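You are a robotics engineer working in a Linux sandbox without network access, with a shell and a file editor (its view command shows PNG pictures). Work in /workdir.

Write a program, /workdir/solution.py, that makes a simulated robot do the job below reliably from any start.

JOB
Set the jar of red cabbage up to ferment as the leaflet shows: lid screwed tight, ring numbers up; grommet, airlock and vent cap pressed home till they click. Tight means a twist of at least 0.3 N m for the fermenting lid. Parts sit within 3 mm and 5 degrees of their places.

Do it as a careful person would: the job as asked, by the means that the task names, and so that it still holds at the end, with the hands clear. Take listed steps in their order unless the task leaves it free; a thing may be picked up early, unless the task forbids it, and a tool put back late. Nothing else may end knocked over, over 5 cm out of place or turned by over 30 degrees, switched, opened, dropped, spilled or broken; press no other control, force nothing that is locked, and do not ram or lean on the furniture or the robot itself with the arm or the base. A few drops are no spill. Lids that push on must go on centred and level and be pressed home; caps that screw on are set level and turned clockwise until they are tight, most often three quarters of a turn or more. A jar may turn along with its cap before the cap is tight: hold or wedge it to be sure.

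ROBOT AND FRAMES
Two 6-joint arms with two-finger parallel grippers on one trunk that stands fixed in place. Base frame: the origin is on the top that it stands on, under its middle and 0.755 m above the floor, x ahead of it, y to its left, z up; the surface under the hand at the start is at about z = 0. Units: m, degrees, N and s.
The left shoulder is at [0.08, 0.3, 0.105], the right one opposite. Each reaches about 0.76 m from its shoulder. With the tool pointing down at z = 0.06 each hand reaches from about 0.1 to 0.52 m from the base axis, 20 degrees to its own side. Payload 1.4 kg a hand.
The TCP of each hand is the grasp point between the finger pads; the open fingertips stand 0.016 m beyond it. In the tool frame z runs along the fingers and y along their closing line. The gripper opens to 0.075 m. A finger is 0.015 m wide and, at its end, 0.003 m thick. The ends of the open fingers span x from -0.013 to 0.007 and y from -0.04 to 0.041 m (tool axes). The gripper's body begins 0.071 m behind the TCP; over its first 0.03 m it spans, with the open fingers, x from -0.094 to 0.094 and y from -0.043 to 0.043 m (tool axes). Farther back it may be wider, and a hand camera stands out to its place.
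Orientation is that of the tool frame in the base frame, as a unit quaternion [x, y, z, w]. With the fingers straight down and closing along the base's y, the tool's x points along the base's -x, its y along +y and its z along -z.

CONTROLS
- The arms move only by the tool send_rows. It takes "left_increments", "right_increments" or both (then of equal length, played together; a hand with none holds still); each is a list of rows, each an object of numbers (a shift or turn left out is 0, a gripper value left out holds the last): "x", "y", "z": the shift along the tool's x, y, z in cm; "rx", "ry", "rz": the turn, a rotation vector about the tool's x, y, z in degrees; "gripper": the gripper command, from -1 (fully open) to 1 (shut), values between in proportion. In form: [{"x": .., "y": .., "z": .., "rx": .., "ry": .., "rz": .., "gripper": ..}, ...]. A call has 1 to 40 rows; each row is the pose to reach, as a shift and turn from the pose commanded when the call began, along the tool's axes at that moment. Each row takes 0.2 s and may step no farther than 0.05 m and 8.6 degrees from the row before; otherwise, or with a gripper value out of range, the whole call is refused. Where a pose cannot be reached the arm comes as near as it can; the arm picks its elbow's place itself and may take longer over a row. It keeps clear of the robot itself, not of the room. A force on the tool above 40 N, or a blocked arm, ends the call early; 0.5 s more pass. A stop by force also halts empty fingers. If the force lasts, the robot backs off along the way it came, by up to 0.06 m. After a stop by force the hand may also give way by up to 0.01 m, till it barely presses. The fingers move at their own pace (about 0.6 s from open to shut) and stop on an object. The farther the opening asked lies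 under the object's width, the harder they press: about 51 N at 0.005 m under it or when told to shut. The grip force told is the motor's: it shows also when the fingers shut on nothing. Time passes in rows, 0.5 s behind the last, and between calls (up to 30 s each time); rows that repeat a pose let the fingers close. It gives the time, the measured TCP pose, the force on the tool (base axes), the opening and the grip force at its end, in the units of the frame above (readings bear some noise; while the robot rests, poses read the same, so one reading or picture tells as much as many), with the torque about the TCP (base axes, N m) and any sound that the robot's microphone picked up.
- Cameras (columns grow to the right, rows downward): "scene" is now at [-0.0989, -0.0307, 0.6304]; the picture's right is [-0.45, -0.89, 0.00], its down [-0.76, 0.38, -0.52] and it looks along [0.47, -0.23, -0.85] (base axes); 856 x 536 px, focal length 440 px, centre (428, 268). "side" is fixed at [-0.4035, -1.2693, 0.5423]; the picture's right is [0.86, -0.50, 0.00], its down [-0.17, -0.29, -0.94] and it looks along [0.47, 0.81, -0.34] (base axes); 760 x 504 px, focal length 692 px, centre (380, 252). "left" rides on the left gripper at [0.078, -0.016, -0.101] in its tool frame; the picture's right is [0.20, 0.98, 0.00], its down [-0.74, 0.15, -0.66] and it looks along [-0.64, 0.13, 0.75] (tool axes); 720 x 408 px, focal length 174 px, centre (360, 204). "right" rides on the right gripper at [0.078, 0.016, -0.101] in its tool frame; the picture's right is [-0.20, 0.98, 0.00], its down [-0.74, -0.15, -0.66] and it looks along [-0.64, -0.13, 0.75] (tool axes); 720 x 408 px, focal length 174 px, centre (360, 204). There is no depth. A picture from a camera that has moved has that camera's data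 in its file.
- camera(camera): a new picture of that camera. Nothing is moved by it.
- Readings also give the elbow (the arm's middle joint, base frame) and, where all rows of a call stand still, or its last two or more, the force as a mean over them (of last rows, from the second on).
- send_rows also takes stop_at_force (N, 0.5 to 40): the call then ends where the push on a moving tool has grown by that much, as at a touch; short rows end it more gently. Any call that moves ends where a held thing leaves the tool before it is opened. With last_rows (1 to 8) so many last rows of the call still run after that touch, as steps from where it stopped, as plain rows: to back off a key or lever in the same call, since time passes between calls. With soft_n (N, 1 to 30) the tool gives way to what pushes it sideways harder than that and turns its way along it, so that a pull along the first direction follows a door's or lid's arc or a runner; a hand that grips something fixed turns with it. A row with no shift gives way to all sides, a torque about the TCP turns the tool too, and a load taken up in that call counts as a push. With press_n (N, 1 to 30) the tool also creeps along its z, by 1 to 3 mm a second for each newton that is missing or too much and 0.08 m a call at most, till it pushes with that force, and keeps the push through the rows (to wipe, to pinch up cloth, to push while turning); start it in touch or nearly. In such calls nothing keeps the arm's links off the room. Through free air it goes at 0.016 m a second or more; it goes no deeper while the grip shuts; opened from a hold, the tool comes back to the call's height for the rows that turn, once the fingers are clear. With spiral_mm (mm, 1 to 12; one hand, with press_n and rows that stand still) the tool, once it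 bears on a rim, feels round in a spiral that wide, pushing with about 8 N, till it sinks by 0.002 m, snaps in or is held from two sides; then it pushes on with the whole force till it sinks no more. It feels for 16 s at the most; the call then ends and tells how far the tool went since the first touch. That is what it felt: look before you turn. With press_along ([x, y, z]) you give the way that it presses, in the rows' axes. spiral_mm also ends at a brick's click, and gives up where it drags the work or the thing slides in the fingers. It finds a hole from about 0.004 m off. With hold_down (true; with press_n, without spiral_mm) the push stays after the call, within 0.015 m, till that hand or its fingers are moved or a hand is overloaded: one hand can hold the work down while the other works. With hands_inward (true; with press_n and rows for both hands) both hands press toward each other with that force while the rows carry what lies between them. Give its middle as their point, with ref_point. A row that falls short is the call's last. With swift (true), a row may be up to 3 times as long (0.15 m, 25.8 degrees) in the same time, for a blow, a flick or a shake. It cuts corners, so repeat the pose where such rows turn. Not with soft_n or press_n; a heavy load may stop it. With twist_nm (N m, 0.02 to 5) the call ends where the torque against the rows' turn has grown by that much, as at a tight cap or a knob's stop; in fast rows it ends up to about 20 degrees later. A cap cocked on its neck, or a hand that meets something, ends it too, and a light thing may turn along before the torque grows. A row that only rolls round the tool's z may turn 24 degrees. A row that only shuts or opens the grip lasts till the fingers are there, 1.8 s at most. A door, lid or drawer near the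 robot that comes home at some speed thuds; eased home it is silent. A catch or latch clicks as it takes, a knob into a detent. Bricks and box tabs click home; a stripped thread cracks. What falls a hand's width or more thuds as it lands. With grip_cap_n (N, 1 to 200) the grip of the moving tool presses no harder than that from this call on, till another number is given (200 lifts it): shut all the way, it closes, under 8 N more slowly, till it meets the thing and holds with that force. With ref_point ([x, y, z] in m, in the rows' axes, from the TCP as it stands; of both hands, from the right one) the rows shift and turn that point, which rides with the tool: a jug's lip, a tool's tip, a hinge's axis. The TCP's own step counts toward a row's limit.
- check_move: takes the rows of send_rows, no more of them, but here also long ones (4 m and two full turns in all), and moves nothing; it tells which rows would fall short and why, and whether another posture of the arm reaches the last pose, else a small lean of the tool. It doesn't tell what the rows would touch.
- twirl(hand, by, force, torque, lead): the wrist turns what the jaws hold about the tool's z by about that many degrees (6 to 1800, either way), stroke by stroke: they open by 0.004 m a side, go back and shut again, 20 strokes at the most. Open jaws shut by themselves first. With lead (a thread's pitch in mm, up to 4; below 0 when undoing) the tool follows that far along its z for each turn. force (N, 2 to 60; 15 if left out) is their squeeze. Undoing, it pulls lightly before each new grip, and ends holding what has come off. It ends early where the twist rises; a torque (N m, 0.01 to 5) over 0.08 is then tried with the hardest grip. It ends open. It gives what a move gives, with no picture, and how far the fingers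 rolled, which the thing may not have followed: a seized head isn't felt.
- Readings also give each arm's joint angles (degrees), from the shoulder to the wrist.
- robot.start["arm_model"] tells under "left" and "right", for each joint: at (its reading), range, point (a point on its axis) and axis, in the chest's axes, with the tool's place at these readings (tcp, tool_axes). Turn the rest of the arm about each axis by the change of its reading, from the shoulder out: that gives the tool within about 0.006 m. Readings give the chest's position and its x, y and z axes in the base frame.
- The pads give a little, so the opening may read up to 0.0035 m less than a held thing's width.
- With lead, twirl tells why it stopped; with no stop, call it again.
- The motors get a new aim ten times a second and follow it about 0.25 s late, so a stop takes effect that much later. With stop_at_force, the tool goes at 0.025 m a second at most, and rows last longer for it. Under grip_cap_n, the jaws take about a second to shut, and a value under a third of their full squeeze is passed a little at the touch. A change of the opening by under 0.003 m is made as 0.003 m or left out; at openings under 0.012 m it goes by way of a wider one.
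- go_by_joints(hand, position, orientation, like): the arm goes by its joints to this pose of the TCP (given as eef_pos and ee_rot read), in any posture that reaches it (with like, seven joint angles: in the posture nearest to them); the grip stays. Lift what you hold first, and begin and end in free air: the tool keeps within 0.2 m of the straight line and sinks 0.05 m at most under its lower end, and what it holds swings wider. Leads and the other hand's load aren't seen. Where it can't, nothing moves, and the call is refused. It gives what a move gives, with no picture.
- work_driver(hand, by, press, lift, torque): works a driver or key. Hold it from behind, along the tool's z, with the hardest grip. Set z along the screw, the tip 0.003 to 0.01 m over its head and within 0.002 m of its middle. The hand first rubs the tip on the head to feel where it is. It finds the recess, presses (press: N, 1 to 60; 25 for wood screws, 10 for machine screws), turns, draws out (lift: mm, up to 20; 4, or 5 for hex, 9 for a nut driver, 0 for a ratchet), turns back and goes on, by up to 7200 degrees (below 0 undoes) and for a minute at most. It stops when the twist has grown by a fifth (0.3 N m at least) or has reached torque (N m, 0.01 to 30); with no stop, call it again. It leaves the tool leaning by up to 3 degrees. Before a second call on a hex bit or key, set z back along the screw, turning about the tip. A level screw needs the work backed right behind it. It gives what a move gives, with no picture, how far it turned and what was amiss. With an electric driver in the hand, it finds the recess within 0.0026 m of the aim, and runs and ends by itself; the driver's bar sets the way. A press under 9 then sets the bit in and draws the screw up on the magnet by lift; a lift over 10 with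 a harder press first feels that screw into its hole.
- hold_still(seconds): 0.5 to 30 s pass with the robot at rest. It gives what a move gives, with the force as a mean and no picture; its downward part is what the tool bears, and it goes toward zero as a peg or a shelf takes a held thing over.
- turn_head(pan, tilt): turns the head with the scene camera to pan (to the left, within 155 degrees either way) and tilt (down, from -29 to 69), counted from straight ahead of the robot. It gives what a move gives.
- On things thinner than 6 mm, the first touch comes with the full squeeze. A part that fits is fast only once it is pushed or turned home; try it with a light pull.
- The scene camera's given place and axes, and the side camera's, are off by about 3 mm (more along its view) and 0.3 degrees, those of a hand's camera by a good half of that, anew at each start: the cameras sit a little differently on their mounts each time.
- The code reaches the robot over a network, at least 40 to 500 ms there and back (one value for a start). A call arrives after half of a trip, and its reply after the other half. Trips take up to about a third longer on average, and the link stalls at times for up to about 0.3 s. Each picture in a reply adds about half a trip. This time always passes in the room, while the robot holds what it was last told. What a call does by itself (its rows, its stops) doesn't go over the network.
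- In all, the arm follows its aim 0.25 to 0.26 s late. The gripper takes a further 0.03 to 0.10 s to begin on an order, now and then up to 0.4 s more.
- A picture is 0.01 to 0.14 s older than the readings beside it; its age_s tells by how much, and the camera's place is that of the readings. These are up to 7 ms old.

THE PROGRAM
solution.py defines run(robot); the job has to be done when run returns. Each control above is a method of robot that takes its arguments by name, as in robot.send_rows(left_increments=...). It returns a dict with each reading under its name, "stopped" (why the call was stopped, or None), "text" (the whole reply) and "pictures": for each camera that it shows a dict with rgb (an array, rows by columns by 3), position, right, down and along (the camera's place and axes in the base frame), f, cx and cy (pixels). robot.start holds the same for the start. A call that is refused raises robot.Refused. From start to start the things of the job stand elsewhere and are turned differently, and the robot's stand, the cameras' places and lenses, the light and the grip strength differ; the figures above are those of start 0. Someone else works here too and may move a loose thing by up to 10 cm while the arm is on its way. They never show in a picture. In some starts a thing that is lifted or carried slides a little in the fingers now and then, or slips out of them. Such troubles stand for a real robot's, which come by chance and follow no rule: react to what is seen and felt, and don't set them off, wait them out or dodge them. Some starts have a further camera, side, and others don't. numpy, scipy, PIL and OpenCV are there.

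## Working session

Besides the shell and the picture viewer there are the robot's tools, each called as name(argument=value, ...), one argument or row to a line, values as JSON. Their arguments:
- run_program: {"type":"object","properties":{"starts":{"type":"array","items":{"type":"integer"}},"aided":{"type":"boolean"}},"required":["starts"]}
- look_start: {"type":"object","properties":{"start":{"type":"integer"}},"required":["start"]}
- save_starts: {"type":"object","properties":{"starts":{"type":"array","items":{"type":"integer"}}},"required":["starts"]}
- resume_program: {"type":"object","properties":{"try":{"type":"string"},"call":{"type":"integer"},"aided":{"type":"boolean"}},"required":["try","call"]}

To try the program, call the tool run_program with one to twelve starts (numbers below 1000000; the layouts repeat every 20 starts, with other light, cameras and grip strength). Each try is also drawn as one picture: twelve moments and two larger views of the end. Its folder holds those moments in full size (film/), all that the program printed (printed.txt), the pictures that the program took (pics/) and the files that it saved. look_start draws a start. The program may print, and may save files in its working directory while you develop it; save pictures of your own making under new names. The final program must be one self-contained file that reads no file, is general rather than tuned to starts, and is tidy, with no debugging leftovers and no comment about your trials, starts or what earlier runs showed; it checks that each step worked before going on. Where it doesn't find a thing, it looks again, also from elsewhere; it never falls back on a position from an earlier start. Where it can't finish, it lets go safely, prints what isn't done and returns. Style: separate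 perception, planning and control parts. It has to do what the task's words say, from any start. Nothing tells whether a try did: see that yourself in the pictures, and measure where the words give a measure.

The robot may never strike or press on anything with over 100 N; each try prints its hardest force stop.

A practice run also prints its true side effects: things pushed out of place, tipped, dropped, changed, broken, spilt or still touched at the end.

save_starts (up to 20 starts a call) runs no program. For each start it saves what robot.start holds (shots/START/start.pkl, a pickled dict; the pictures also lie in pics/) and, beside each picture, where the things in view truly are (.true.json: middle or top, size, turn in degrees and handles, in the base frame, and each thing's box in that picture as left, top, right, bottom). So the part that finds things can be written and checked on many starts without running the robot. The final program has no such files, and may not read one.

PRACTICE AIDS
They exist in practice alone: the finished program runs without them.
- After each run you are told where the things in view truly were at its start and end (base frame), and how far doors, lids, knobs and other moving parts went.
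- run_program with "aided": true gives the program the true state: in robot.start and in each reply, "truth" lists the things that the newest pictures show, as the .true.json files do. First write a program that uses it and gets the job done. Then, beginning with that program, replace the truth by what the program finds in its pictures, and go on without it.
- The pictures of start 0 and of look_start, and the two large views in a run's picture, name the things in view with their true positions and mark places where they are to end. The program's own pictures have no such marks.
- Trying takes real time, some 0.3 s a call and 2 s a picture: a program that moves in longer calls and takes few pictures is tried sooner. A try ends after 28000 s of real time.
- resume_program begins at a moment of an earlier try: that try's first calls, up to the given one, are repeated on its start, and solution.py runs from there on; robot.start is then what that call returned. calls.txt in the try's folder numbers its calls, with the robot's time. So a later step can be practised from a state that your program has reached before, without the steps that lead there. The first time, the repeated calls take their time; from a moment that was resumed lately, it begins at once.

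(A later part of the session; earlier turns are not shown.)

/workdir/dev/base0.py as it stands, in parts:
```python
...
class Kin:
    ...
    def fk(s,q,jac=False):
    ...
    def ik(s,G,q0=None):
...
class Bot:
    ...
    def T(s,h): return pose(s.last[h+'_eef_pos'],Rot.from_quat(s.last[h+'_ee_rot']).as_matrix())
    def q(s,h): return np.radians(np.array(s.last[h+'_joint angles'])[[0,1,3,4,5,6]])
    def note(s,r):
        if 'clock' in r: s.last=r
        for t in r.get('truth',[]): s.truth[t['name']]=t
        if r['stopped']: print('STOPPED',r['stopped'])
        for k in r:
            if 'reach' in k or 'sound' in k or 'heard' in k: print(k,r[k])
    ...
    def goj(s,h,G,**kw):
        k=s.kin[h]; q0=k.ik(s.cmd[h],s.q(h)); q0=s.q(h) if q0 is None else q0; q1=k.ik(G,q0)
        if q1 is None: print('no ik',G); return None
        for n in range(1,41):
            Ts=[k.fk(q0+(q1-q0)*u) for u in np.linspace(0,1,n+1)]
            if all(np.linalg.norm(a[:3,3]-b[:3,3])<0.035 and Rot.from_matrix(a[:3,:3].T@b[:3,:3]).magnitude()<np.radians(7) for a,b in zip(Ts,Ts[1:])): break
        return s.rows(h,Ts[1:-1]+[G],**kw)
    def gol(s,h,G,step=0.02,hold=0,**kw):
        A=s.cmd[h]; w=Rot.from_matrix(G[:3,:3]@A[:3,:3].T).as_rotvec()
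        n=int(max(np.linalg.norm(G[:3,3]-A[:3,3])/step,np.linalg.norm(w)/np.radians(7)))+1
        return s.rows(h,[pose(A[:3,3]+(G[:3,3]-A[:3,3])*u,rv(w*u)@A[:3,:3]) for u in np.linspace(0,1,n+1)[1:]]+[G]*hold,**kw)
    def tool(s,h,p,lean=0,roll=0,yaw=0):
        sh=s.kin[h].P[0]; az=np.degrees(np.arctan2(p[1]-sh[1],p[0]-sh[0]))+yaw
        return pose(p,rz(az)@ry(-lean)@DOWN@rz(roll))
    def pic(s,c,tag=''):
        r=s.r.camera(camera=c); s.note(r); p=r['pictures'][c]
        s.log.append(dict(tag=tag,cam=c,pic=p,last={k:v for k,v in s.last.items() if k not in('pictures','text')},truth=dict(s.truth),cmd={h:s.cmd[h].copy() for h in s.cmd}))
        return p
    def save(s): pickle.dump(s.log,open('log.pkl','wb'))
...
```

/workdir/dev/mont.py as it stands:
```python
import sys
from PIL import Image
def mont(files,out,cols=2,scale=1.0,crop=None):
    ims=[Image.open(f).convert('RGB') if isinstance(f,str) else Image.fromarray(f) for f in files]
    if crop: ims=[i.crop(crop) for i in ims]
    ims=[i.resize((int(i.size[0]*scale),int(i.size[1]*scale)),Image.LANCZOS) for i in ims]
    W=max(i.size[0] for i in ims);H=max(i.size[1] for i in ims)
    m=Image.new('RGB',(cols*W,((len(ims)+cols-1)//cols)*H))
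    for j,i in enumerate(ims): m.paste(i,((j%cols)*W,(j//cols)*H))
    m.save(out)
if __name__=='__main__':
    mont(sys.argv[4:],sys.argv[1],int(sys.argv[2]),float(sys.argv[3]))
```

```bash
cd /workdir
cat > dev/e3.py <<'EOF'
def run(robot):
    b=Bot(robot); h='left'; k=b.kin[h]; out=open('out.txt','w'); D=[]
    def rec(tag,r):
        qc=k.ik(b.cmd[h],b.q(h)); T,J=k.fk(b.q(h),True)
        F=r.get(h+'_mean force',r[h+'_wrist_force']); W=np.r_[F,r[h+'_moment']]
        d=np.degrees(qc-b.q(h)); D.append((tag,d,J.T@W))
        print(tag,'t',r['clock'],'pos',r[h+'_eef_pos'],'F',F,'M',r[h+'_moment'],'lead',np.round(d,1),'tau',np.round(J.T@W,2),r['stopped'],file=out)
    p=np.array([0.33,0.12,0.06])
    G=b.tool(h,p,20,30); b.goj(h,b.tool(h,p+[0,0.05,.08],20)); b.goj(h,G,grip=1)
    for z in (0.04,0.03,0.025,0.02,0.015,0.01,0.005,0.0,-0.01,0.04):
        G[2,3]=z; rec(f'z{z}',b.gol(h,G.copy(),hold=4))
        if z in (0.04,-0.01): b.pic(h,'push')
    def cal(tag,rows,**kw):
        r=robot.send_rows(left_increments=rows,**kw); b.note(r); rec(tag,r); print('   ',[l for l in r['text'].split('\n') if not l.startswith(('left_','right','chest','head','clock','left joints'))],file=out)
    dn=(G[:3,:3].T@[0,0,-1.])
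    down=lambda d,n:[dict(zip('xyz',(dn*d*(i+1)/n).tolist())) for i in range(n)]
    cal('stop5',down(4,10),stop_at_force=5)
    cal('hold',[{}]*4)
    cal('up',down(-2,3)); cal('hold',[{}]*4)
    cal('stop10',down(4,10),stop_at_force=10)
    cal('hold',[{}]*4)
    cal('press10',[{}]*10,press_n=10,press_along=dn.tolist())
    cal('hold',[{}]*4)
    cal('press25',[{}]*15,press_n=25,press_along=dn.tolist())
    cal('hold',[{}]*4)
    cal('spiral',[{}]*10,press_n=15,press_along=dn.tolist(),spiral_mm=4)
    cal('hold',[{}]*4)
    cal('up',down(-3,3)); cal('hold',[{}]*4)
    b.save(); pickle.dump(D,open('D.pkl','wb'))
EOF
cat dev/base0.py dev/e3.py > solution.py
```

```text
(no output)
```

run_program(
  starts=[13],
  aided=true,
)

```text
start 13: the program ran to its end; ended at 70 s after 29 calls; force stops 0; side effects: jar board is still touched; picture: runs/006_start13/film.png
truly, at the start (base frame, m): press plate middle [0.184, 0.167, 0.033], turned 11.0 degrees; stoneware weight middle [0.411, 0.105, 0.028], turned 88.0 degrees; day counter ring middle [0.424, -0.322, 0.016], turned 41.0 degrees; airlock float middle [0.321, -0.319, 0.026], turned 51.0 degrees; fermenting lid middle [0.221, 0.063, 0.037], turned -10.0 degrees; grommet middle [0.371, -0.244, 0.021], turned 129.0 degrees; airlock middle [0.444, -0.258, 0.019], turned -90.0 degrees; vent cap middle [0.341, -0.386, 0.015], turned -32.0 degrees; jar of red cabbage middle [0.3, -0.07, 0.075], turned -90.0 degrees; candlestick middle [0.65, 0.319, 0.07], turned -125.0 degrees; dinner candle middle [0.65, 0.32, 0.238], turned 60.0 degrees; fermenting board middle [0.3, -0.07, 0.019], turned -90.0 degrees; candlestick middle [0.638, 0.48, 0.07], turned -96.0 degrees; dinner candle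 middle [0.638, 0.481, 0.238], turned 89.0 degrees; leaflet middle [0.665, 0.0, 0.133], turned -90.0 degrees; serving turntable middle [0.644, -0.623, 0.022], turned to -0.0 degrees (shut 0.0, open 360.0)
truly, at the end (base frame, m): press plate middle [0.184, 0.167, 0.033], turned 11.0 degrees; stoneware weight middle [0.411, 0.105, 0.028], turned 88.0 degrees; day counter ring middle [0.424, -0.322, 0.016], turned 41.0 degrees; airlock float middle [0.321, -0.319, 0.026], turned 51.0 degrees; fermenting lid middle [0.221, 0.063, 0.037], turned -10.0 degrees; grommet middle [0.371, -0.244, 0.021], turned 129.0 degrees; airlock middle [0.444, -0.258, 0.019], turned -90.0 degrees; vent cap middle [0.341, -0.386, 0.015], turned -32.0 degrees; jar of red cabbage middle [0.3, -0.07, 0.075], turned -90.0 degrees; fermenting board middle [0.3, -0.07, 0.019], turned -90.0 degrees; leaflet middle [0.665, 0.0, 0.133], turned -90.0 degrees; candlestick middle [0.65, 0.319, 0.07], turned -125.0 degrees; serving turntable middle [0.644, -0.623, 0.022], turned to -0.0 degrees (shut 0.0, open 360.0); dinner candle middle [0.65, 0.32, 0.238], turned 60.0 degrees
truly, parts that move: serving turntable turns from 0 (shut) to 360 (open) degrees: -0 at the start, -0 to -0 on the way, -0 at the end
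STOPPED stopped in row 10 (left hand): the force on the tool changed by as much as was asked; the commanded pose now lies on the row's line, as far along as the tool got
STOPPED stopped in row 9 (left hand): the force on the tool changed by as much as was asked; the commanded pose now lies on the row's line, as far along as the tool got
```

```bash
cd /workdir; cat $(ls -d runs/*_start13 | tail -1)/out.txt
```

```text
z0.04 t 5.8 pos [0.3297, 0.1204, 0.0641] F [-0.02, 0.8, 1.28] M [-0.03, 0.12, 0.01] lead [ 0.3  2.   3.6 -5.3  0.5 -0.3] tau [-0.22 -0.29 -0.14  0.14  0.05  0.02] None
z0.03 t 8.3 pos [0.3314, 0.1191, 0.0545] F [0.65, 0.07, 2.05] M [-0.01, 0.03, 0.05] lead [ 0.3  1.9  3.8 -5.2  0.5 -0.2] tau [-0.19 -0.63 -0.72 -0.19  0.11  0.01] None
z0.025 t 10.2 pos [0.3309, 0.119, 0.0495] F [0.06, 0.27, 1.86] M [0.02, 0.06, 0.03] lead [ 0.2  2.1  3.7 -5.4  0.5 -0.2] tau [-0.11 -0.5  -0.43  0.    0.07  0.01] None
z0.02 t 12.1 pos [0.3309, 0.1191, 0.0443] F [0.52, -0.01, 1.73] M [-0.02, 0.09, 0.04] lead [ 0.2  2.2  3.4 -5.1  0.5 -0.3] tau [-0.13 -0.49 -0.57 -0.12  0.03  0.03] None
z0.015 t 14.0 pos [0.3307, 0.1191, 0.0391] F [0.31, 0.16, 2.02] M [-0.01, 0.05, 0.02] lead [ 0.2  2.3  3.4 -5.3  0.5 -0.3] tau [-0.12 -0.59 -0.58 -0.1   0.06  0.  ] None
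z0.01 t 15.9 pos [0.3307, 0.1187, 0.0338] F [0.36, 0.25, 2.2] M [0.01, 0.07, 0.0] lead [ 0.2  2.3  3.3 -5.3  0.5 -0.3] tau [-0.13 -0.62 -0.6  -0.07  0.08 -0.02] None
z0.005 t 17.8 pos [0.3309, 0.1188, 0.0296] F [0.27, 0.41, 1.71] M [0.02, 0.08, -0.01] lead [ 0.1  2.6  3.3 -5.4  0.5 -0.3] tau [-0.15 -0.44 -0.39  0.    0.08 -0.03] None
z0.0 t 19.7 pos [0.3309, 0.1185, 0.0292] F [-0.02, 0.25, 5.91] M [0.03, 0.11, 0.03] lead [ 0.1  3.   3.9 -6.4  0.4 -0.3] tau [-0.09 -1.69 -1.48 -0.13  0.12 -0.01] None
z-0.01 t 21.6 pos [0.3309, 0.1186, 0.0284] F [-1.12, -0.18, 13.97] M [0.08, 0.15, -0.05] lead [ 0.   4.5  4.5 -8.1  0.2 -0.3] tau [ 0.3  -4.04 -3.47 -0.32  0.12 -0.1 ] None
z0.04 t 24.5 pos [0.3275, 0.1215, 0.0537] F [0.28, 0.66, -1.98] M [-0.05, -0.01, 0.02] lead [ 0.1  0.9  2.5 -4.2  0.2 -0.2] tau [-0.25  0.57  0.58  0.09  0.05  0.02] None
stop5 t 28.2 pos [0.3307, 0.1191, 0.0295] F [0.0, -0.4, 1.3] M [0.06, 0.04, -0.03] lead [ 0.  -0.8 -1.7  3.1  0.2 -0.3] tau [ 0.14 -0.35 -0.38 -0.05 -0.02 -0.04] stopped in row 10 (left hand): the force on the tool changed by as much as was asked; the commanded pose now lies on the row's line, as far along as the tool got
    ["stopped in row 10 (left hand): the force on the tool changed by as much as was asked; the commanded pose now lies on the row's line, as far along as the tool got"]
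hold t 29.9 pos [0.3305, 0.1188, 0.0296] F [1.77, -0.72, 1.15] M [-0.02, 0.05, 0.03] lead [ 0.  -0.8 -1.8  3.1  0.1 -0.2] tau [-0.16 -0.46 -0.92 -0.47  0.06 -0.02] None
    []
up t 31.4 pos [0.3271, 0.1217, 0.0424] F [-2.0, 2.1, -2.4] M [-0.04, -0.03, 0.0] lead [ 0.   0.4  0.3 -1.2  0.2 -0.2] tau [-0.2   0.85  1.56  0.74  0.03  0.06] None
    []
hold t 33.1 pos [0.3273, 0.1215, 0.0427] F [-0.12, 1.01, -1.91] M [-0.05, 0.01, 0.01] lead [ 0.   0.5  0.3 -1.2  0.2 -0.2] tau [-0.26  0.6   0.74  0.23  0.05  0.02] None
    []
stop10 t 35.9 pos [0.3306, 0.1188, 0.0294] F [-1.5, 2.2, -0.6] M [-0.04, -0.01, 0.02] lead [-0.1 -0.7 -1.9  3.2  0.  -0.2] tau [-0.34  0.34  0.99  0.6   0.13  0.05] stopped in row 9 (left hand): the force on the tool changed by as much as was asked; the commanded pose now lies on the row's line, as far along as the tool got
    ["stopped in row 9 (left hand): the force on the tool changed by as much as was asked; the commanded pose now lies on the row's line, as far along as the tool got"]
hold t 37.6 pos [0.3306, 0.1188, 0.0294] F [0.25, 0.29, 0.22] M [-0.01, 0.0, 0.01] lead [-0.1 -0.7 -1.9  3.2  0.  -0.2] tau [-0.13 -0.07 -0.07 -0.02  0.06 -0.  ] None
    []
press10 t 40.5 pos [0.3305, 0.1187, 0.0288] F [0.03, -0.3, 10.0] M [0.11, 0.13, -0.02] lead [-0.2 -0.8 -2.   3.5 -0.1 -0.3] tau [ 0.1  -2.9  -2.69 -0.35  0.18 -0.1 ] None
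    []
hold t 42.2 pos [0.3306, 0.1187, 0.0288] F [-0.29, -0.6, 11.5] M [0.09, 0.1, -0.03] lead [-0.2 -0.7 -2.1  3.5 -0.1 -0.3] tau [ 0.24 -3.38 -3.12 -0.44  0.14 -0.1 ] None
    []
press25 t 46.1 pos [0.3309, 0.1189, 0.0267] F [-5.96, 1.49, 23.98] M [0.21, 0.18, 0.02] lead [-0.5 -0.1 -3.6  5.4 -0.9 -0.3] tau [ 0.65 -6.59 -4.55  0.37  0.27 -0.02] None
    []
hold t 47.8 pos [0.3309, 0.1189, 0.0267] F [-7.31, 2.41, 25.73] M [0.2, 0.16, -0.03] lead [-0.5 -0.1 -3.6  5.4 -0.9 -0.3] tau [ 0.7  -7.02 -4.51  0.64  0.29 -0.05] None
    []
spiral t 64.9 pos [0.3292, 0.118, 0.0276] F [-1.73, 0.73, 10.7] M [0.08, 0.02, -0.09] lead [-2.1  4.  -9.4 12.5 -3.7 -1.5] tau [ 0.21 -3.04 -2.52 -0.3   0.25 -0.18] None
    ['the left tool went since the first touch: [0.0001, -0.0002, 0.0]']
hold t 66.6 pos [0.3294, 0.1182, 0.0276] F [-0.68, 0.72, 9.76] M [0.08, -0.08, -0.04] lead [-2.   4.  -9.4 12.5 -3.7 -1.4] tau [-0.03 -2.9  -2.59 -0.49  0.4  -0.19] None
    []
up t 68.1 pos [0.3085, 0.1286, 0.0294] F [0.5, -0.4, -1.7] M [0.04, -0.12, 0.0] lead [-1.9  4.6 -7.7  4.1 -1.4 -1.1] tau [ 0.01  0.36  0.19 -0.14  0.05 -0.03] None
    []
hold t 69.8 pos [0.3076, 0.1289, 0.0295] F [0.48, -0.15, -1.55] M [0.01, -0.11, 0.01] lead [-1.9  4.6 -7.7  3.9 -1.3 -1.1] tau [-0.06  0.32  0.19 -0.12  0.07 -0.02] None
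    []
```

```bash
cd /workdir; cat > dev/e3.py <<'EOF'
def run(robot):
    b=Bot(robot); h='left'; k=b.kin[h]; out=open('out.txt','w'); D=[]
    def rec(tag,r):
        qc=k.ik(b.cmd[h],b.q(h)); T,J=k.fk(b.q(h),True)
        F=r.get(h+'_mean force',r[h+'_wrist_force']); W=np.r_[F,r[h+'_moment']]
        d=np.degrees(qc-b.q(h)); D.append((tag,d,J.T@W,b.q(h),W))
        print(tag,'F',np.round(F,1),'q',np.round(np.degrees(b.q(h)),1),'lead',np.round(d,1),'tau',np.round(J.T@W,2),r['stopped'] or '',file=out)
    p=np.array([0.36,0.19,0.06])
    G=b.tool(h,p,35,0); b.goj(h,b.tool(h,p+[0,0.02,.08],20)); b.goj(h,G.copy(),grip=1)
    q0=k.ik(G,b.q(h))
    for j in range(6):
        for s in (2,4,2,0):
            q=q0.copy(); q[j]+=np.radians(s)*(-1); rec(f'free{j} {s}',b.gol(h,k.fk(q),hold=5))
    for z in (0.04,0.03,0.025,0.02,0.015):
        G[2,3]=z; rec(f'z{z}',b.gol(h,G.copy(),hold=5))
    G[2,3]=0.026; q0=k.ik(G,b.q(h)); T,J=k.fk(q0,True)
    K=np.array([80,80,80,10,10,10.])
    for F in (0,5,10,15,20,25,10):
        q1=q0+J[2]*-F/K; rec(f'ff{F}',b.gol(h,k.fk(q1),hold=5))
        if F in(0,25): b.pic(h,'push')
    for j in range(6):
        for s in (1,-1):
            q=q1.copy(); q[j]+=np.radians(s)*(1 if j<3 else 2); rec(f'j{j} {s}',b.gol(h,k.fk(q),hold=5))
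    b.gol(h,G.copy()); G[2,3]=0.06; rec('up',b.gol(h,G.copy()))
    b.save(); pickle.dump(D,open('D.pkl','wb'))
EOF
cat dev/base0.py dev/e3.py > solution.py
```

```text
(no output)
```

run_program(
  starts=[13],
)

```text
start 13: the program ran to its end; ended at 111 s after 54 calls; force stops 0; side effects: none; picture: runs/007_start13/film.png
truly, at the start (base frame, m): press plate middle [0.184, 0.167, 0.033], turned 11.0 degrees; stoneware weight middle [0.411, 0.105, 0.028], turned 88.0 degrees; day counter ring middle [0.424, -0.322, 0.016], turned 41.0 degrees; airlock float middle [0.321, -0.319, 0.026], turned 51.0 degrees; fermenting lid middle [0.221, 0.063, 0.037], turned -10.0 degrees; grommet middle [0.371, -0.244, 0.021], turned 129.0 degrees; airlock middle [0.444, -0.258, 0.019], turned -90.0 degrees; vent cap middle [0.341, -0.386, 0.015], turned -32.0 degrees; jar of red cabbage middle [0.3, -0.07, 0.075], turned -90.0 degrees; candlestick middle [0.65, 0.319, 0.07], turned -125.0 degrees; dinner candle middle [0.65, 0.32, 0.238], turned 60.0 degrees; fermenting board middle [0.3, -0.07, 0.019], turned -90.0 degrees; candlestick middle [0.638, 0.48, 0.07], turned -96.0 degrees; dinner candle middle [0.638, 0.481, 0.238], turned 89.0 degrees; leaflet middle [0.665, 0.0, 0.133], turned -90.0 degrees; serving turntable middle [0.644, -0.623, 0.022], turned to -0.0 degrees (shut 0.0, open 360.0)
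truly, at the end (base frame, m): press plate middle [0.184, 0.167, 0.033], turned 11.0 degrees; stoneware weight middle [0.411, 0.105, 0.028], turned 88.0 degrees; day counter ring middle [0.424, -0.322, 0.016], turned 41.0 degrees; airlock float middle [0.321, -0.319, 0.026], turned 51.0 degrees; fermenting lid middle [0.221, 0.063, 0.037], turned -9.0 degrees; grommet middle [0.371, -0.244, 0.021], turned 129.0 degrees; airlock middle [0.444, -0.258, 0.019], turned -90.0 degrees; vent cap middle [0.341, -0.386, 0.015], turned -32.0 degrees; jar of red cabbage middle [0.3, -0.07, 0.075], turned -90.0 degrees; fermenting board middle [0.3, -0.07, 0.019], turned -90.0 degrees; candlestick middle [0.65, 0.319, 0.07], turned -125.0 degrees; dinner candle middle [0.65, 0.32, 0.238], turned 60.0 degrees; leaflet middle [0.665, 0.0, 0.133], turned -90.0 degrees; candlestick middle [0.638, 0.48, 0.07], turned -96.0 degrees; serving turntable middle [0.644, -0.623, 0.022], turned to -0.0 degrees (shut 0.0, open 360.0); turntable foot middle [0.644, -0.623, 0.007], turned -71.0 degrees
truly, parts that move: serving turntable turns from 0 (shut) to 360 (open) degrees: -0 at the start, -0 to -0 on the way, -0 at the end
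```

```bash
cd /workdir; cat runs/007_start13/out.txt | sed 's/  */ /g'
```

```text
free0 2 F [ 2.4 -1.6 0.5] q [ 18.3 -8.3 131.5 22.4 89.7 0.2] lead [-0.2 -0.5 0.4 -0.6 0.3 -0.2] tau [ 0.19 -0.23 -0.98 -0.62 -0.08 0.06] 
free0 4 F [ 2. -1.4 0.5] q [ 16.4 -8.3 131.5 22.4 89.8 0.2] lead [-0.3 -0.5 0.4 -0.6 0.2 -0.2] tau [ 0.24 -0.19 -0.81 -0.51 -0.13 0.04] 
free0 2 F [1.2 0.2 0.2] q [ 17.8 -8.3 131.6 22.4 89.8 0.2] lead [ 0.3 -0.5 0.3 -0.6 0.2 -0.2] tau [-0.2 -0.07 -0.35 -0.23 0.06 0.01] 
free0 0 F [ 1.9 -0. 0.1] q [ 19.7 -8.3 131.6 22.4 89.7 0.2] lead [ 0.4 -0.5 0.3 -0.6 0.3 -0.2] tau [-0.23 -0.04 -0.51 -0.34 0.09 0.03] 
free1 2 F [ 3.3 -0.7 0.8] q [ 19.9 -10.3 131.7 21.9 89.7 0.2] lead [ 0.2 -0.5 0.2 -0.1 0.3 -0.2] tau [-0.18 -0.33 -1.24 -0.8 0.07 0.01] 
free1 4 F [ 2.5 -0. 0.6] q [ 20. -12.2 131.8 21.9 90. 0.2] lead [ 0.1 -0.6 0.1 -0.1 -0. -0.2] tau [-0.23 -0.2 -0.84 -0.54 0.11 -0.06] 
free1 2 F [-1.6 1.2 -0. ] q [ 20. -11.1 131.8 21.9 89.9 0. ] lead [ 0.1 0.3 0.1 -0.1 0.1 0. ] tau [-0.13 0.03 0.53 0.38 0.03 -0.03] 
free1 0 F [0.2 0. 1.5] q [ 20. -9.4 131.8 21.8 89.9 0. ] lead [0.1 0.6 0.1 0. 0.1 0. ] tau [-0.02 -0.44 -0.56 -0.18 0.04 -0.05] 
free2 2 F [-3.5 1.1 -1.4] q [ 19.9 -9.2 130.6 21.9 89.9 0. ] lead [ 0.2 0.4 -0.7 -0.1 0.1 0. ] tau [ 0.05 0.52 1.53 0.92 0.01 -0.01] 
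free2 4 F [-2.9 1.4 -1.6] q [ 20. -9. 128.6 21.9 89.9 0. ] lead [ 0.1 0.2 -0.7 -0.1 0.1 0. ] tau [-0.11 0.58 1.48 0.86 0.07 -0.03] 
free2 2 F [ 0.6 -0.2 1.9] q [ 20. -9. 129.4 21.9 89.9 0. ] lead [ 0.1 0.2 0.5 -0.1 0.1 0. ] tau [ 0.04 -0.63 -0.87 -0.36 -0.02 -0.03] 
free2 0 F [ 1.7 -0.8 1.1] q [ 20. -9. 131.5 21.9 89.9 0. ] lead [ 0.1 0.2 0.4 -0.1 0.1 0. ] tau [ 0.04 -0.41 -0.95 -0.54 -0.02 0.01] 
free3 2 F [ 1. -0.2 1. ] q [ 20. -9. 131.7 20.4 89.9 0. ] lead [ 0.1 0.2 0.2 -0.6 0.1 0. ] tau [-0.03 -0.31 -0.61 -0.29 -0. 0.01] 
free3 4 F [ 1.5 -0.2 1.2] q [ 20. -9. 131.7 18.6 89.9 0.1] lead [ 0.1 0.2 0.2 -0.8 0.1 -0.1] tau [-0.1 -0.37 -0.81 -0.41 0.05 -0.03] 
free3 2 F [ 1.2 -0.2 0.4] q [ 20. -9. 131.7 19.6 89.9 0. ] lead [0.1 0.2 0.2 0.2 0.1 0. ] tau [-0.09 -0.19 -0.53 -0.32 0.05 -0.01] 
free3 0 F [0.3 0.2 0.5] q [ 20. -9. 131.8 21.4 89.9 0. ] lead [0.1 0.2 0.1 0.4 0.1 0. ] tau [-0.1 -0.2 -0.29 -0.15 0.06 -0.02] 
free4 2 F [0.5 0.6 0.2] q [ 20.2 -9. 131.8 21.6 88.8 0. ] lead [-0.1 0.2 0.1 0.2 -0.8 0. ] tau [-0.26 -0.11 -0.19 -0.11 0.18 -0.03] 
free4 4 F [ 1.3 -0.3 -0.1] q [ 20. -9. 131.8 21.7 86.3 0. ] lead [ 0.1 0.2 0.1 0.1 -0.3 0. ] tau [-0.06 -0.06 -0.41 -0.32 0.05 -0.01] 
free4 2 F [0.1 0.6 0.7] q [ 20.2 -9. 131.8 21.7 87.9 0. ] lead [-0.1 0.2 0.1 0.1 0.1 0. ] tau [-0.16 -0.19 -0.2 -0.05 0.06 -0.03] 
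free4 0 F [-0.2 0. 0.4] q [ 20. -9. 131.8 21.7 89.1 0. ] lead [0.1 0.2 0.1 0.1 0.9 0. ] tau [ 0.05 -0.14 -0.09 -0.02 -0.07 0.01] 
free5 2 F [ 0. -0.1 0.4] q [ 20.1 -9. 131.8 21.7 89.6 -1.5] lead [ 0. 0.2 0.1 0.1 0.4 -0.5] tau [ 0.02 -0.1 -0.14 -0.04 -0.03 0.04] 
free5 4 F [0. 0.2 0.1] q [ 20.1 -9. 131.8 21.7 89.6 -3.3] lead [ 0. 0.2 0.1 0.1 0.4 -0.7] tau [-0.06 -0.06 -0.05 -0.04 -0.02 0.02] 
free5 2 F [ 0.9 -0. 0.4] q [ 20. -9. 131.8 21.7 89.6 -2.4] lead [0.1 0.2 0.1 0.1 0.4 0.4] tau [-0.07 -0.15 -0.4 -0.22 0.06 -0.06] 
free5 0 F [0.8 0.1 0.7] q [ 20.1 -9. 131.9 21.7 89.8 -0.3] lead [0. 0.2 0. 0.1 0.2 0.3] tau [-0.07 -0.24 -0.47 -0.24 0.05 -0.06] 
z0.04 F [0.2 1.1 2.1] q [ 20.2 -7.6 135. 17.1 89.8 -0.1] lead [-0.1 0.7 0.3 -0.5 0.2 0.1] tau [-0.28 -0.63 -0.67 -0.19 0.15 -0.11] 
z0.03 F [0.5 1. 2. ] q [ 20.3 -6.4 136.4 14.6 89.8 0. ] lead [-0.2 0.6 0.4 -0.6 0.2 0. ] tau [-0.32 -0.53 -0.62 -0.16 0.18 -0.07] 
z0.025 F [-0.1 0.3 2. ] q [ 20.2 -5.8 137.2 13.1 89.8 -0.1] lead [-0.1 0.7 0.3 -0.5 0.2 0.1] tau [-0.04 -0.5 -0.49 -0.08 -0.01 -0.04] 
z0.02 F [-0.5 0.7 4.5] q [ 20.3 -5.7 137.6 11.8 89.8 0. ] lead [-0.2 1.2 0.7 -0.6 0.2 0. ] tau [-0.13 -1.23 -1.17 -0.25 0.06 -0.04] 
z0.015 F [-1.6 0.8 6.2] q [ 20.2 -5.5 138. 10.4 89.8 0. ] lead [-0.1 1.7 1. -0.5 0.2 0. ] tau [-0.04 -1.64 -1.33 -0.17 0.03 -0.05] 
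ff0 F [-0.3 0.4 -1. ] q [ 20.2 -5.6 137.9 10.7 89.8 0. ] lead [-0.1 0.3 -0.5 2.2 0.2 0. ] tau [-0.07 0.24 0.38 0.11 0.01 -0.01] 
ff5 F [-1.1 0.2 3.3] q [ 20.2 -5.5 137.9 10.8 89.8 -0.1] lead [-0.1 1.3 0.7 5. 0.2 0.1] tau [ 0.08 -1.03 -0.82 -0.22 -0.06 0.01] 
ff10 F [-0.1 -0.2 7.3] q [ 20.1 -5.4 137.9 11.2 89.8 -0.2] lead [0. 2.3 1.8 7.5 0.2 0.2] tau [ 0.06 -2.34 -2.5 -0.89 -0.04 0.01] 
ff15 F [-0.4 -0.5 11.7] q [ 20. -5.2 137.7 11.6 89.8 -0.2] lead [ 0.1 3.1 3.2 10. 0.2 0.2] tau [ 0.14 -3.7 -3.93 -1.36 -0.03 0.05] 
ff20 F [ 2.1 -0.5 16. ] q [ 20.2 -5.1 137.9 11.7 89.9 -0.2] lead [-0.1 4.1 4.1 12.8 0.1 0.2] tau [-0.09 -5.08 -6.02 -2.23 0.01 0.02] 
ff25 F [ 1.9 -0.6 18.8] q [ 20.3 -4.5 138.1 11.8 89.9 -0.2] lead [-0.2 4.6 5.1 15.7 0.1 0.2] tau [-0.01 -6.01 -6.92 -2.56 0. -0.02] 
ff10 F [ 0.2 -0.4 8.2] q [ 20.1 -5.3 137.7 11.4 89.9 -0.1] lead [0. 2.2 2. 7.3 0.1 0.1] tau [ 0.12 -2.62 -2.9 -1.04 -0.07 0.01] 
j0 1 F [1.2 1.4 8.5] q [ 20.4 -5.3 137.7 11.4 89.9 -0.2] lead [0.7 2.2 2. 7.3 0.1 0.2] tau [-0.57 -2.72 -3.09 -1.14 0.23 -0.03] 
j0 -1 F [ 0. -2.1 8.8] q [ 19.6 -5.3 137.7 11.4 89.3 -0.1] lead [-0.5 2.2 2. 7.3 0.7 0.1] tau [ 0.65 -2.83 -3.24 -1.2 -0.28 0.03] 
j1 1 F [-2. 1.5 11.4] q [ 20. -5.1 137.5 11.6 89.3 -0.1] lead [0.1 3. 2.2 7.1 0.7 0.1] tau [-0.18 -3.38 -3.03 -0.79 0.05 -0.04] 
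j1 -1 F [ 4.8 -0.6 5.8] q [ 20. -5.2 137.5 11.7 89.4 -0.1] lead [0.1 1.1 2.2 7. 0.6 0.1] tau [-0.27 -2.16 -3.53 -1.68 0.08 -0.07] 
j2 1 F [ 2.4 -0.5 9.9] q [ 20.3 -5.4 138. 11.2 89.9 0. ] lead [-0.2 2.3 2.7 7.5 0.1 0. ] tau [-0.1 -3.2 -4.08 -1.6 0.01 0. ] 
j2 -1 F [0.8 0.5 5. ] q [ 20.3 -5.3 137.4 12. 89.9 0. ] lead [-0.2 2.2 1.3 6.7 0.1 0. ] tau [-0.24 -1.63 -1.9 -0.73 0.1 -0.03] 
j3 1 F [ 1.8 -0.1 6.6] q [ 20.3 -5.2 137.3 12.6 89.9 0. ] lead [-0.2 2.1 2.4 8.1 0.1 0. ] tau [-0.12 -2.29 -2.91 -1.23 0.03 -0.05] 
j3 -1 F [-0.6 0.8 8.3] q [ 20.3 -5.2 137.3 12.1 89.9 0. ] lead [-0.2 2.1 2.4 4.6 0.1 0. ] tau [-0.1 -2.53 -2.51 -0.76 0.01 -0.05] 
j4 1 F [ 1.7 -0.8 8.4] q [ 20.3 -5.2 137.3 12.2 90.3 0. ] lead [-0.2 2.1 2.4 6.5 1.7 0. ] tau [ 0.09 -2.68 -3.36 -1.28 -0.09 -0.01] 
j4 -1 F [1.4 0.6 8.7] q [ 20.5 -5.2 137.3 12.2 89.9 0.1] lead [-0.4 2.1 2.4 6.5 -1.9 -0.1] tau [-0.34 -2.78 -3.28 -1.22 0.2 -0.06] 
j5 1 F [-0.1 0.3 8.2] q [ 20.3 -5.2 137.3 12.3 90.4 1.5] lead [-0.2 2.1 2.4 6.4 -0.4 0.5] tau [-0.04 -2.57 -2.73 -0.92 0.1 -0.08] 
j5 -1 F [-0.3 -0.4 8.3] q [ 20.2 -5.2 137.3 12.3 89.8 -1.3] lead [-0.1 2.1 2.4 6.4 0.2 -0.7] tau [ 0.1 -2.61 -2.77 -0.94 -0.09 0.11] 
up F [-0.5 0. -3.1] q [ 20.1 -8.6 132.5 21.7 89.9 -0.4] lead [ 0. -0.2 -0.6 0.1 0.1 0.4] tau [ 0.09 0.91 1.15 0.38 -0.04 -0.03] 
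```

```bash
cd /workdir
cat > dev/e4.py <<'EOF'
def run(robot):
    b=Bot(robot)
    P=np.array([0.34,0.0,0.23])
    b.goj('left',b.tool('left',np.array([0.39,0.3,0.17]),20)); b.goj('right',b.tool('right',np.array([0.39,-0.3,0.17]),20))
    b.goj('left',b.tool('left',np.array([0.33,0.15,0.23]),30)); b.goj('right',b.tool('right',np.array([0.3,-0.2,0.25]),30))
    b.goj('left',b.tool('left',P,30)); b.pic('left','L')
    for p,lean,yaw in (([0.30,-0.12,0.33],35,0),([0.22,-0.11,0.31],35,10),([0.40,-0.13,0.3],45,40)):
        b.goj('right',b.tool('right',np.array(p),lean,0,yaw)); b.pic('right','R')
    b.gol('left',b.cmd['left'].copy(),hold=5,grip=1); b.pic('left','Lshut'); b.pic('right','Rshut')
    b.goj('right',b.tool('right',np.array([0.30,-0.12,0.33]),35)); b.pic('right','Rshut')
    for g in (0.5,0,-0.5):
        b.gol('left',b.cmd['left'].copy(),hold=4,grip=g); print(g,b.last['left_grip_width'],b.last['left_eef_pos']); b.pic('left','Lg')
    b.pic('scene')
    b.save()
EOF
cat dev/base0.py dev/e4.py > solution.py
```

```text
(no output)
```

run_program(
  starts=[9],
  aided=true,
)

```text
start 9: the program ran to its end; ended at 25 s after 24 calls; force stops 0; side effects: none; picture: runs/008_start9/film.png
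truly, at the start (base frame, m): press plate middle [0.203, 0.06, 0.033], turned 171.0 degrees; stoneware weight middle [0.445, 0.172, 0.022], turned 83.0 degrees; day counter ring middle [0.246, -0.184, 0.017], turned -170.0 degrees; airlock float middle [0.23, -0.282, 0.026], turned -123.0 degrees; fermenting lid middle [0.281, 0.192, 0.037], turned 143.0 degrees; grommet middle [0.211, -0.076, 0.021], turned -19.0 degrees; airlock middle [0.096, -0.05, 0.016], turned 134.0 degrees; vent cap middle [0.389, -0.085, 0.018], turned -31.0 degrees; candlestick middle [0.63, 0.388, 0.07], turned -96.0 degrees; dinner candle middle [0.63, 0.389, 0.238], turned 88.0 degrees; jar of red cabbage middle [0.3, -0.02, 0.075], turned -90.0 degrees; fermenting board middle [0.3, -0.02, 0.019], turned -90.0 degrees; leaflet middle [0.665, 0.05, 0.133], turned -90.0 degrees; serving turntable middle [0.625, -0.556, 0.022], turned to -0.0 degrees (shut 0.0, open 360.0); candlestick middle [0.682, 0.529, 0.07], turned -88.0 degrees; dinner candle middle [0.682, 0.531, 0.238], turned 96.0 degrees
truly, at the end (base frame, m): press plate middle [0.203, 0.06, 0.033], turned 171.0 degrees; stoneware weight middle [0.445, 0.172, 0.022], turned 83.0 degrees; day counter ring middle [0.246, -0.184, 0.017], turned -170.0 degrees; airlock float middle [0.23, -0.282, 0.026], turned -123.0 degrees; fermenting lid middle [0.281, 0.192, 0.037], turned 143.0 degrees; grommet middle [0.211, -0.076, 0.021], turned -19.0 degrees; airlock middle [0.096, -0.05, 0.016], turned 134.0 degrees; vent cap middle [0.389, -0.085, 0.018], turned -31.0 degrees; jar of red cabbage middle [0.3, -0.02, 0.075], turned -90.0 degrees; fermenting board middle [0.3, -0.02, 0.019], turned -90.0 degrees; leaflet middle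 [0.665, 0.05, 0.133], turned -90.0 degrees
truly, parts that move: serving turntable turns from 0 (shut) to 360 (open) degrees: -0 at the start, -0 to -0 on the way, -0 at the end
0.5 0.0189 [0.3387, 0.0006, 0.2292]
0 0.037 [0.3388, 0.0006, 0.2292]
-0.5 0.0559 [0.3388, 0.0006, 0.2292]
```

```bash
cd /workdir; D=$(ls -d runs/*_start9 | tail -1); python3 -c "
import sys,pickle,numpy as np; sys.path.insert(0,'dev')
from mont import mont
L=pickle.load(open('$D/log.pkl','rb'))
g=lambda im:(255*(im/255.)**0.55).astype(np.uint8)
mont([g(L[i]['pic']['rgb'])[::-1,::-1] for i in (1,2,3,5,6,4)],'v/a.png',2,1.1)
"
```

```text
(no output)
```

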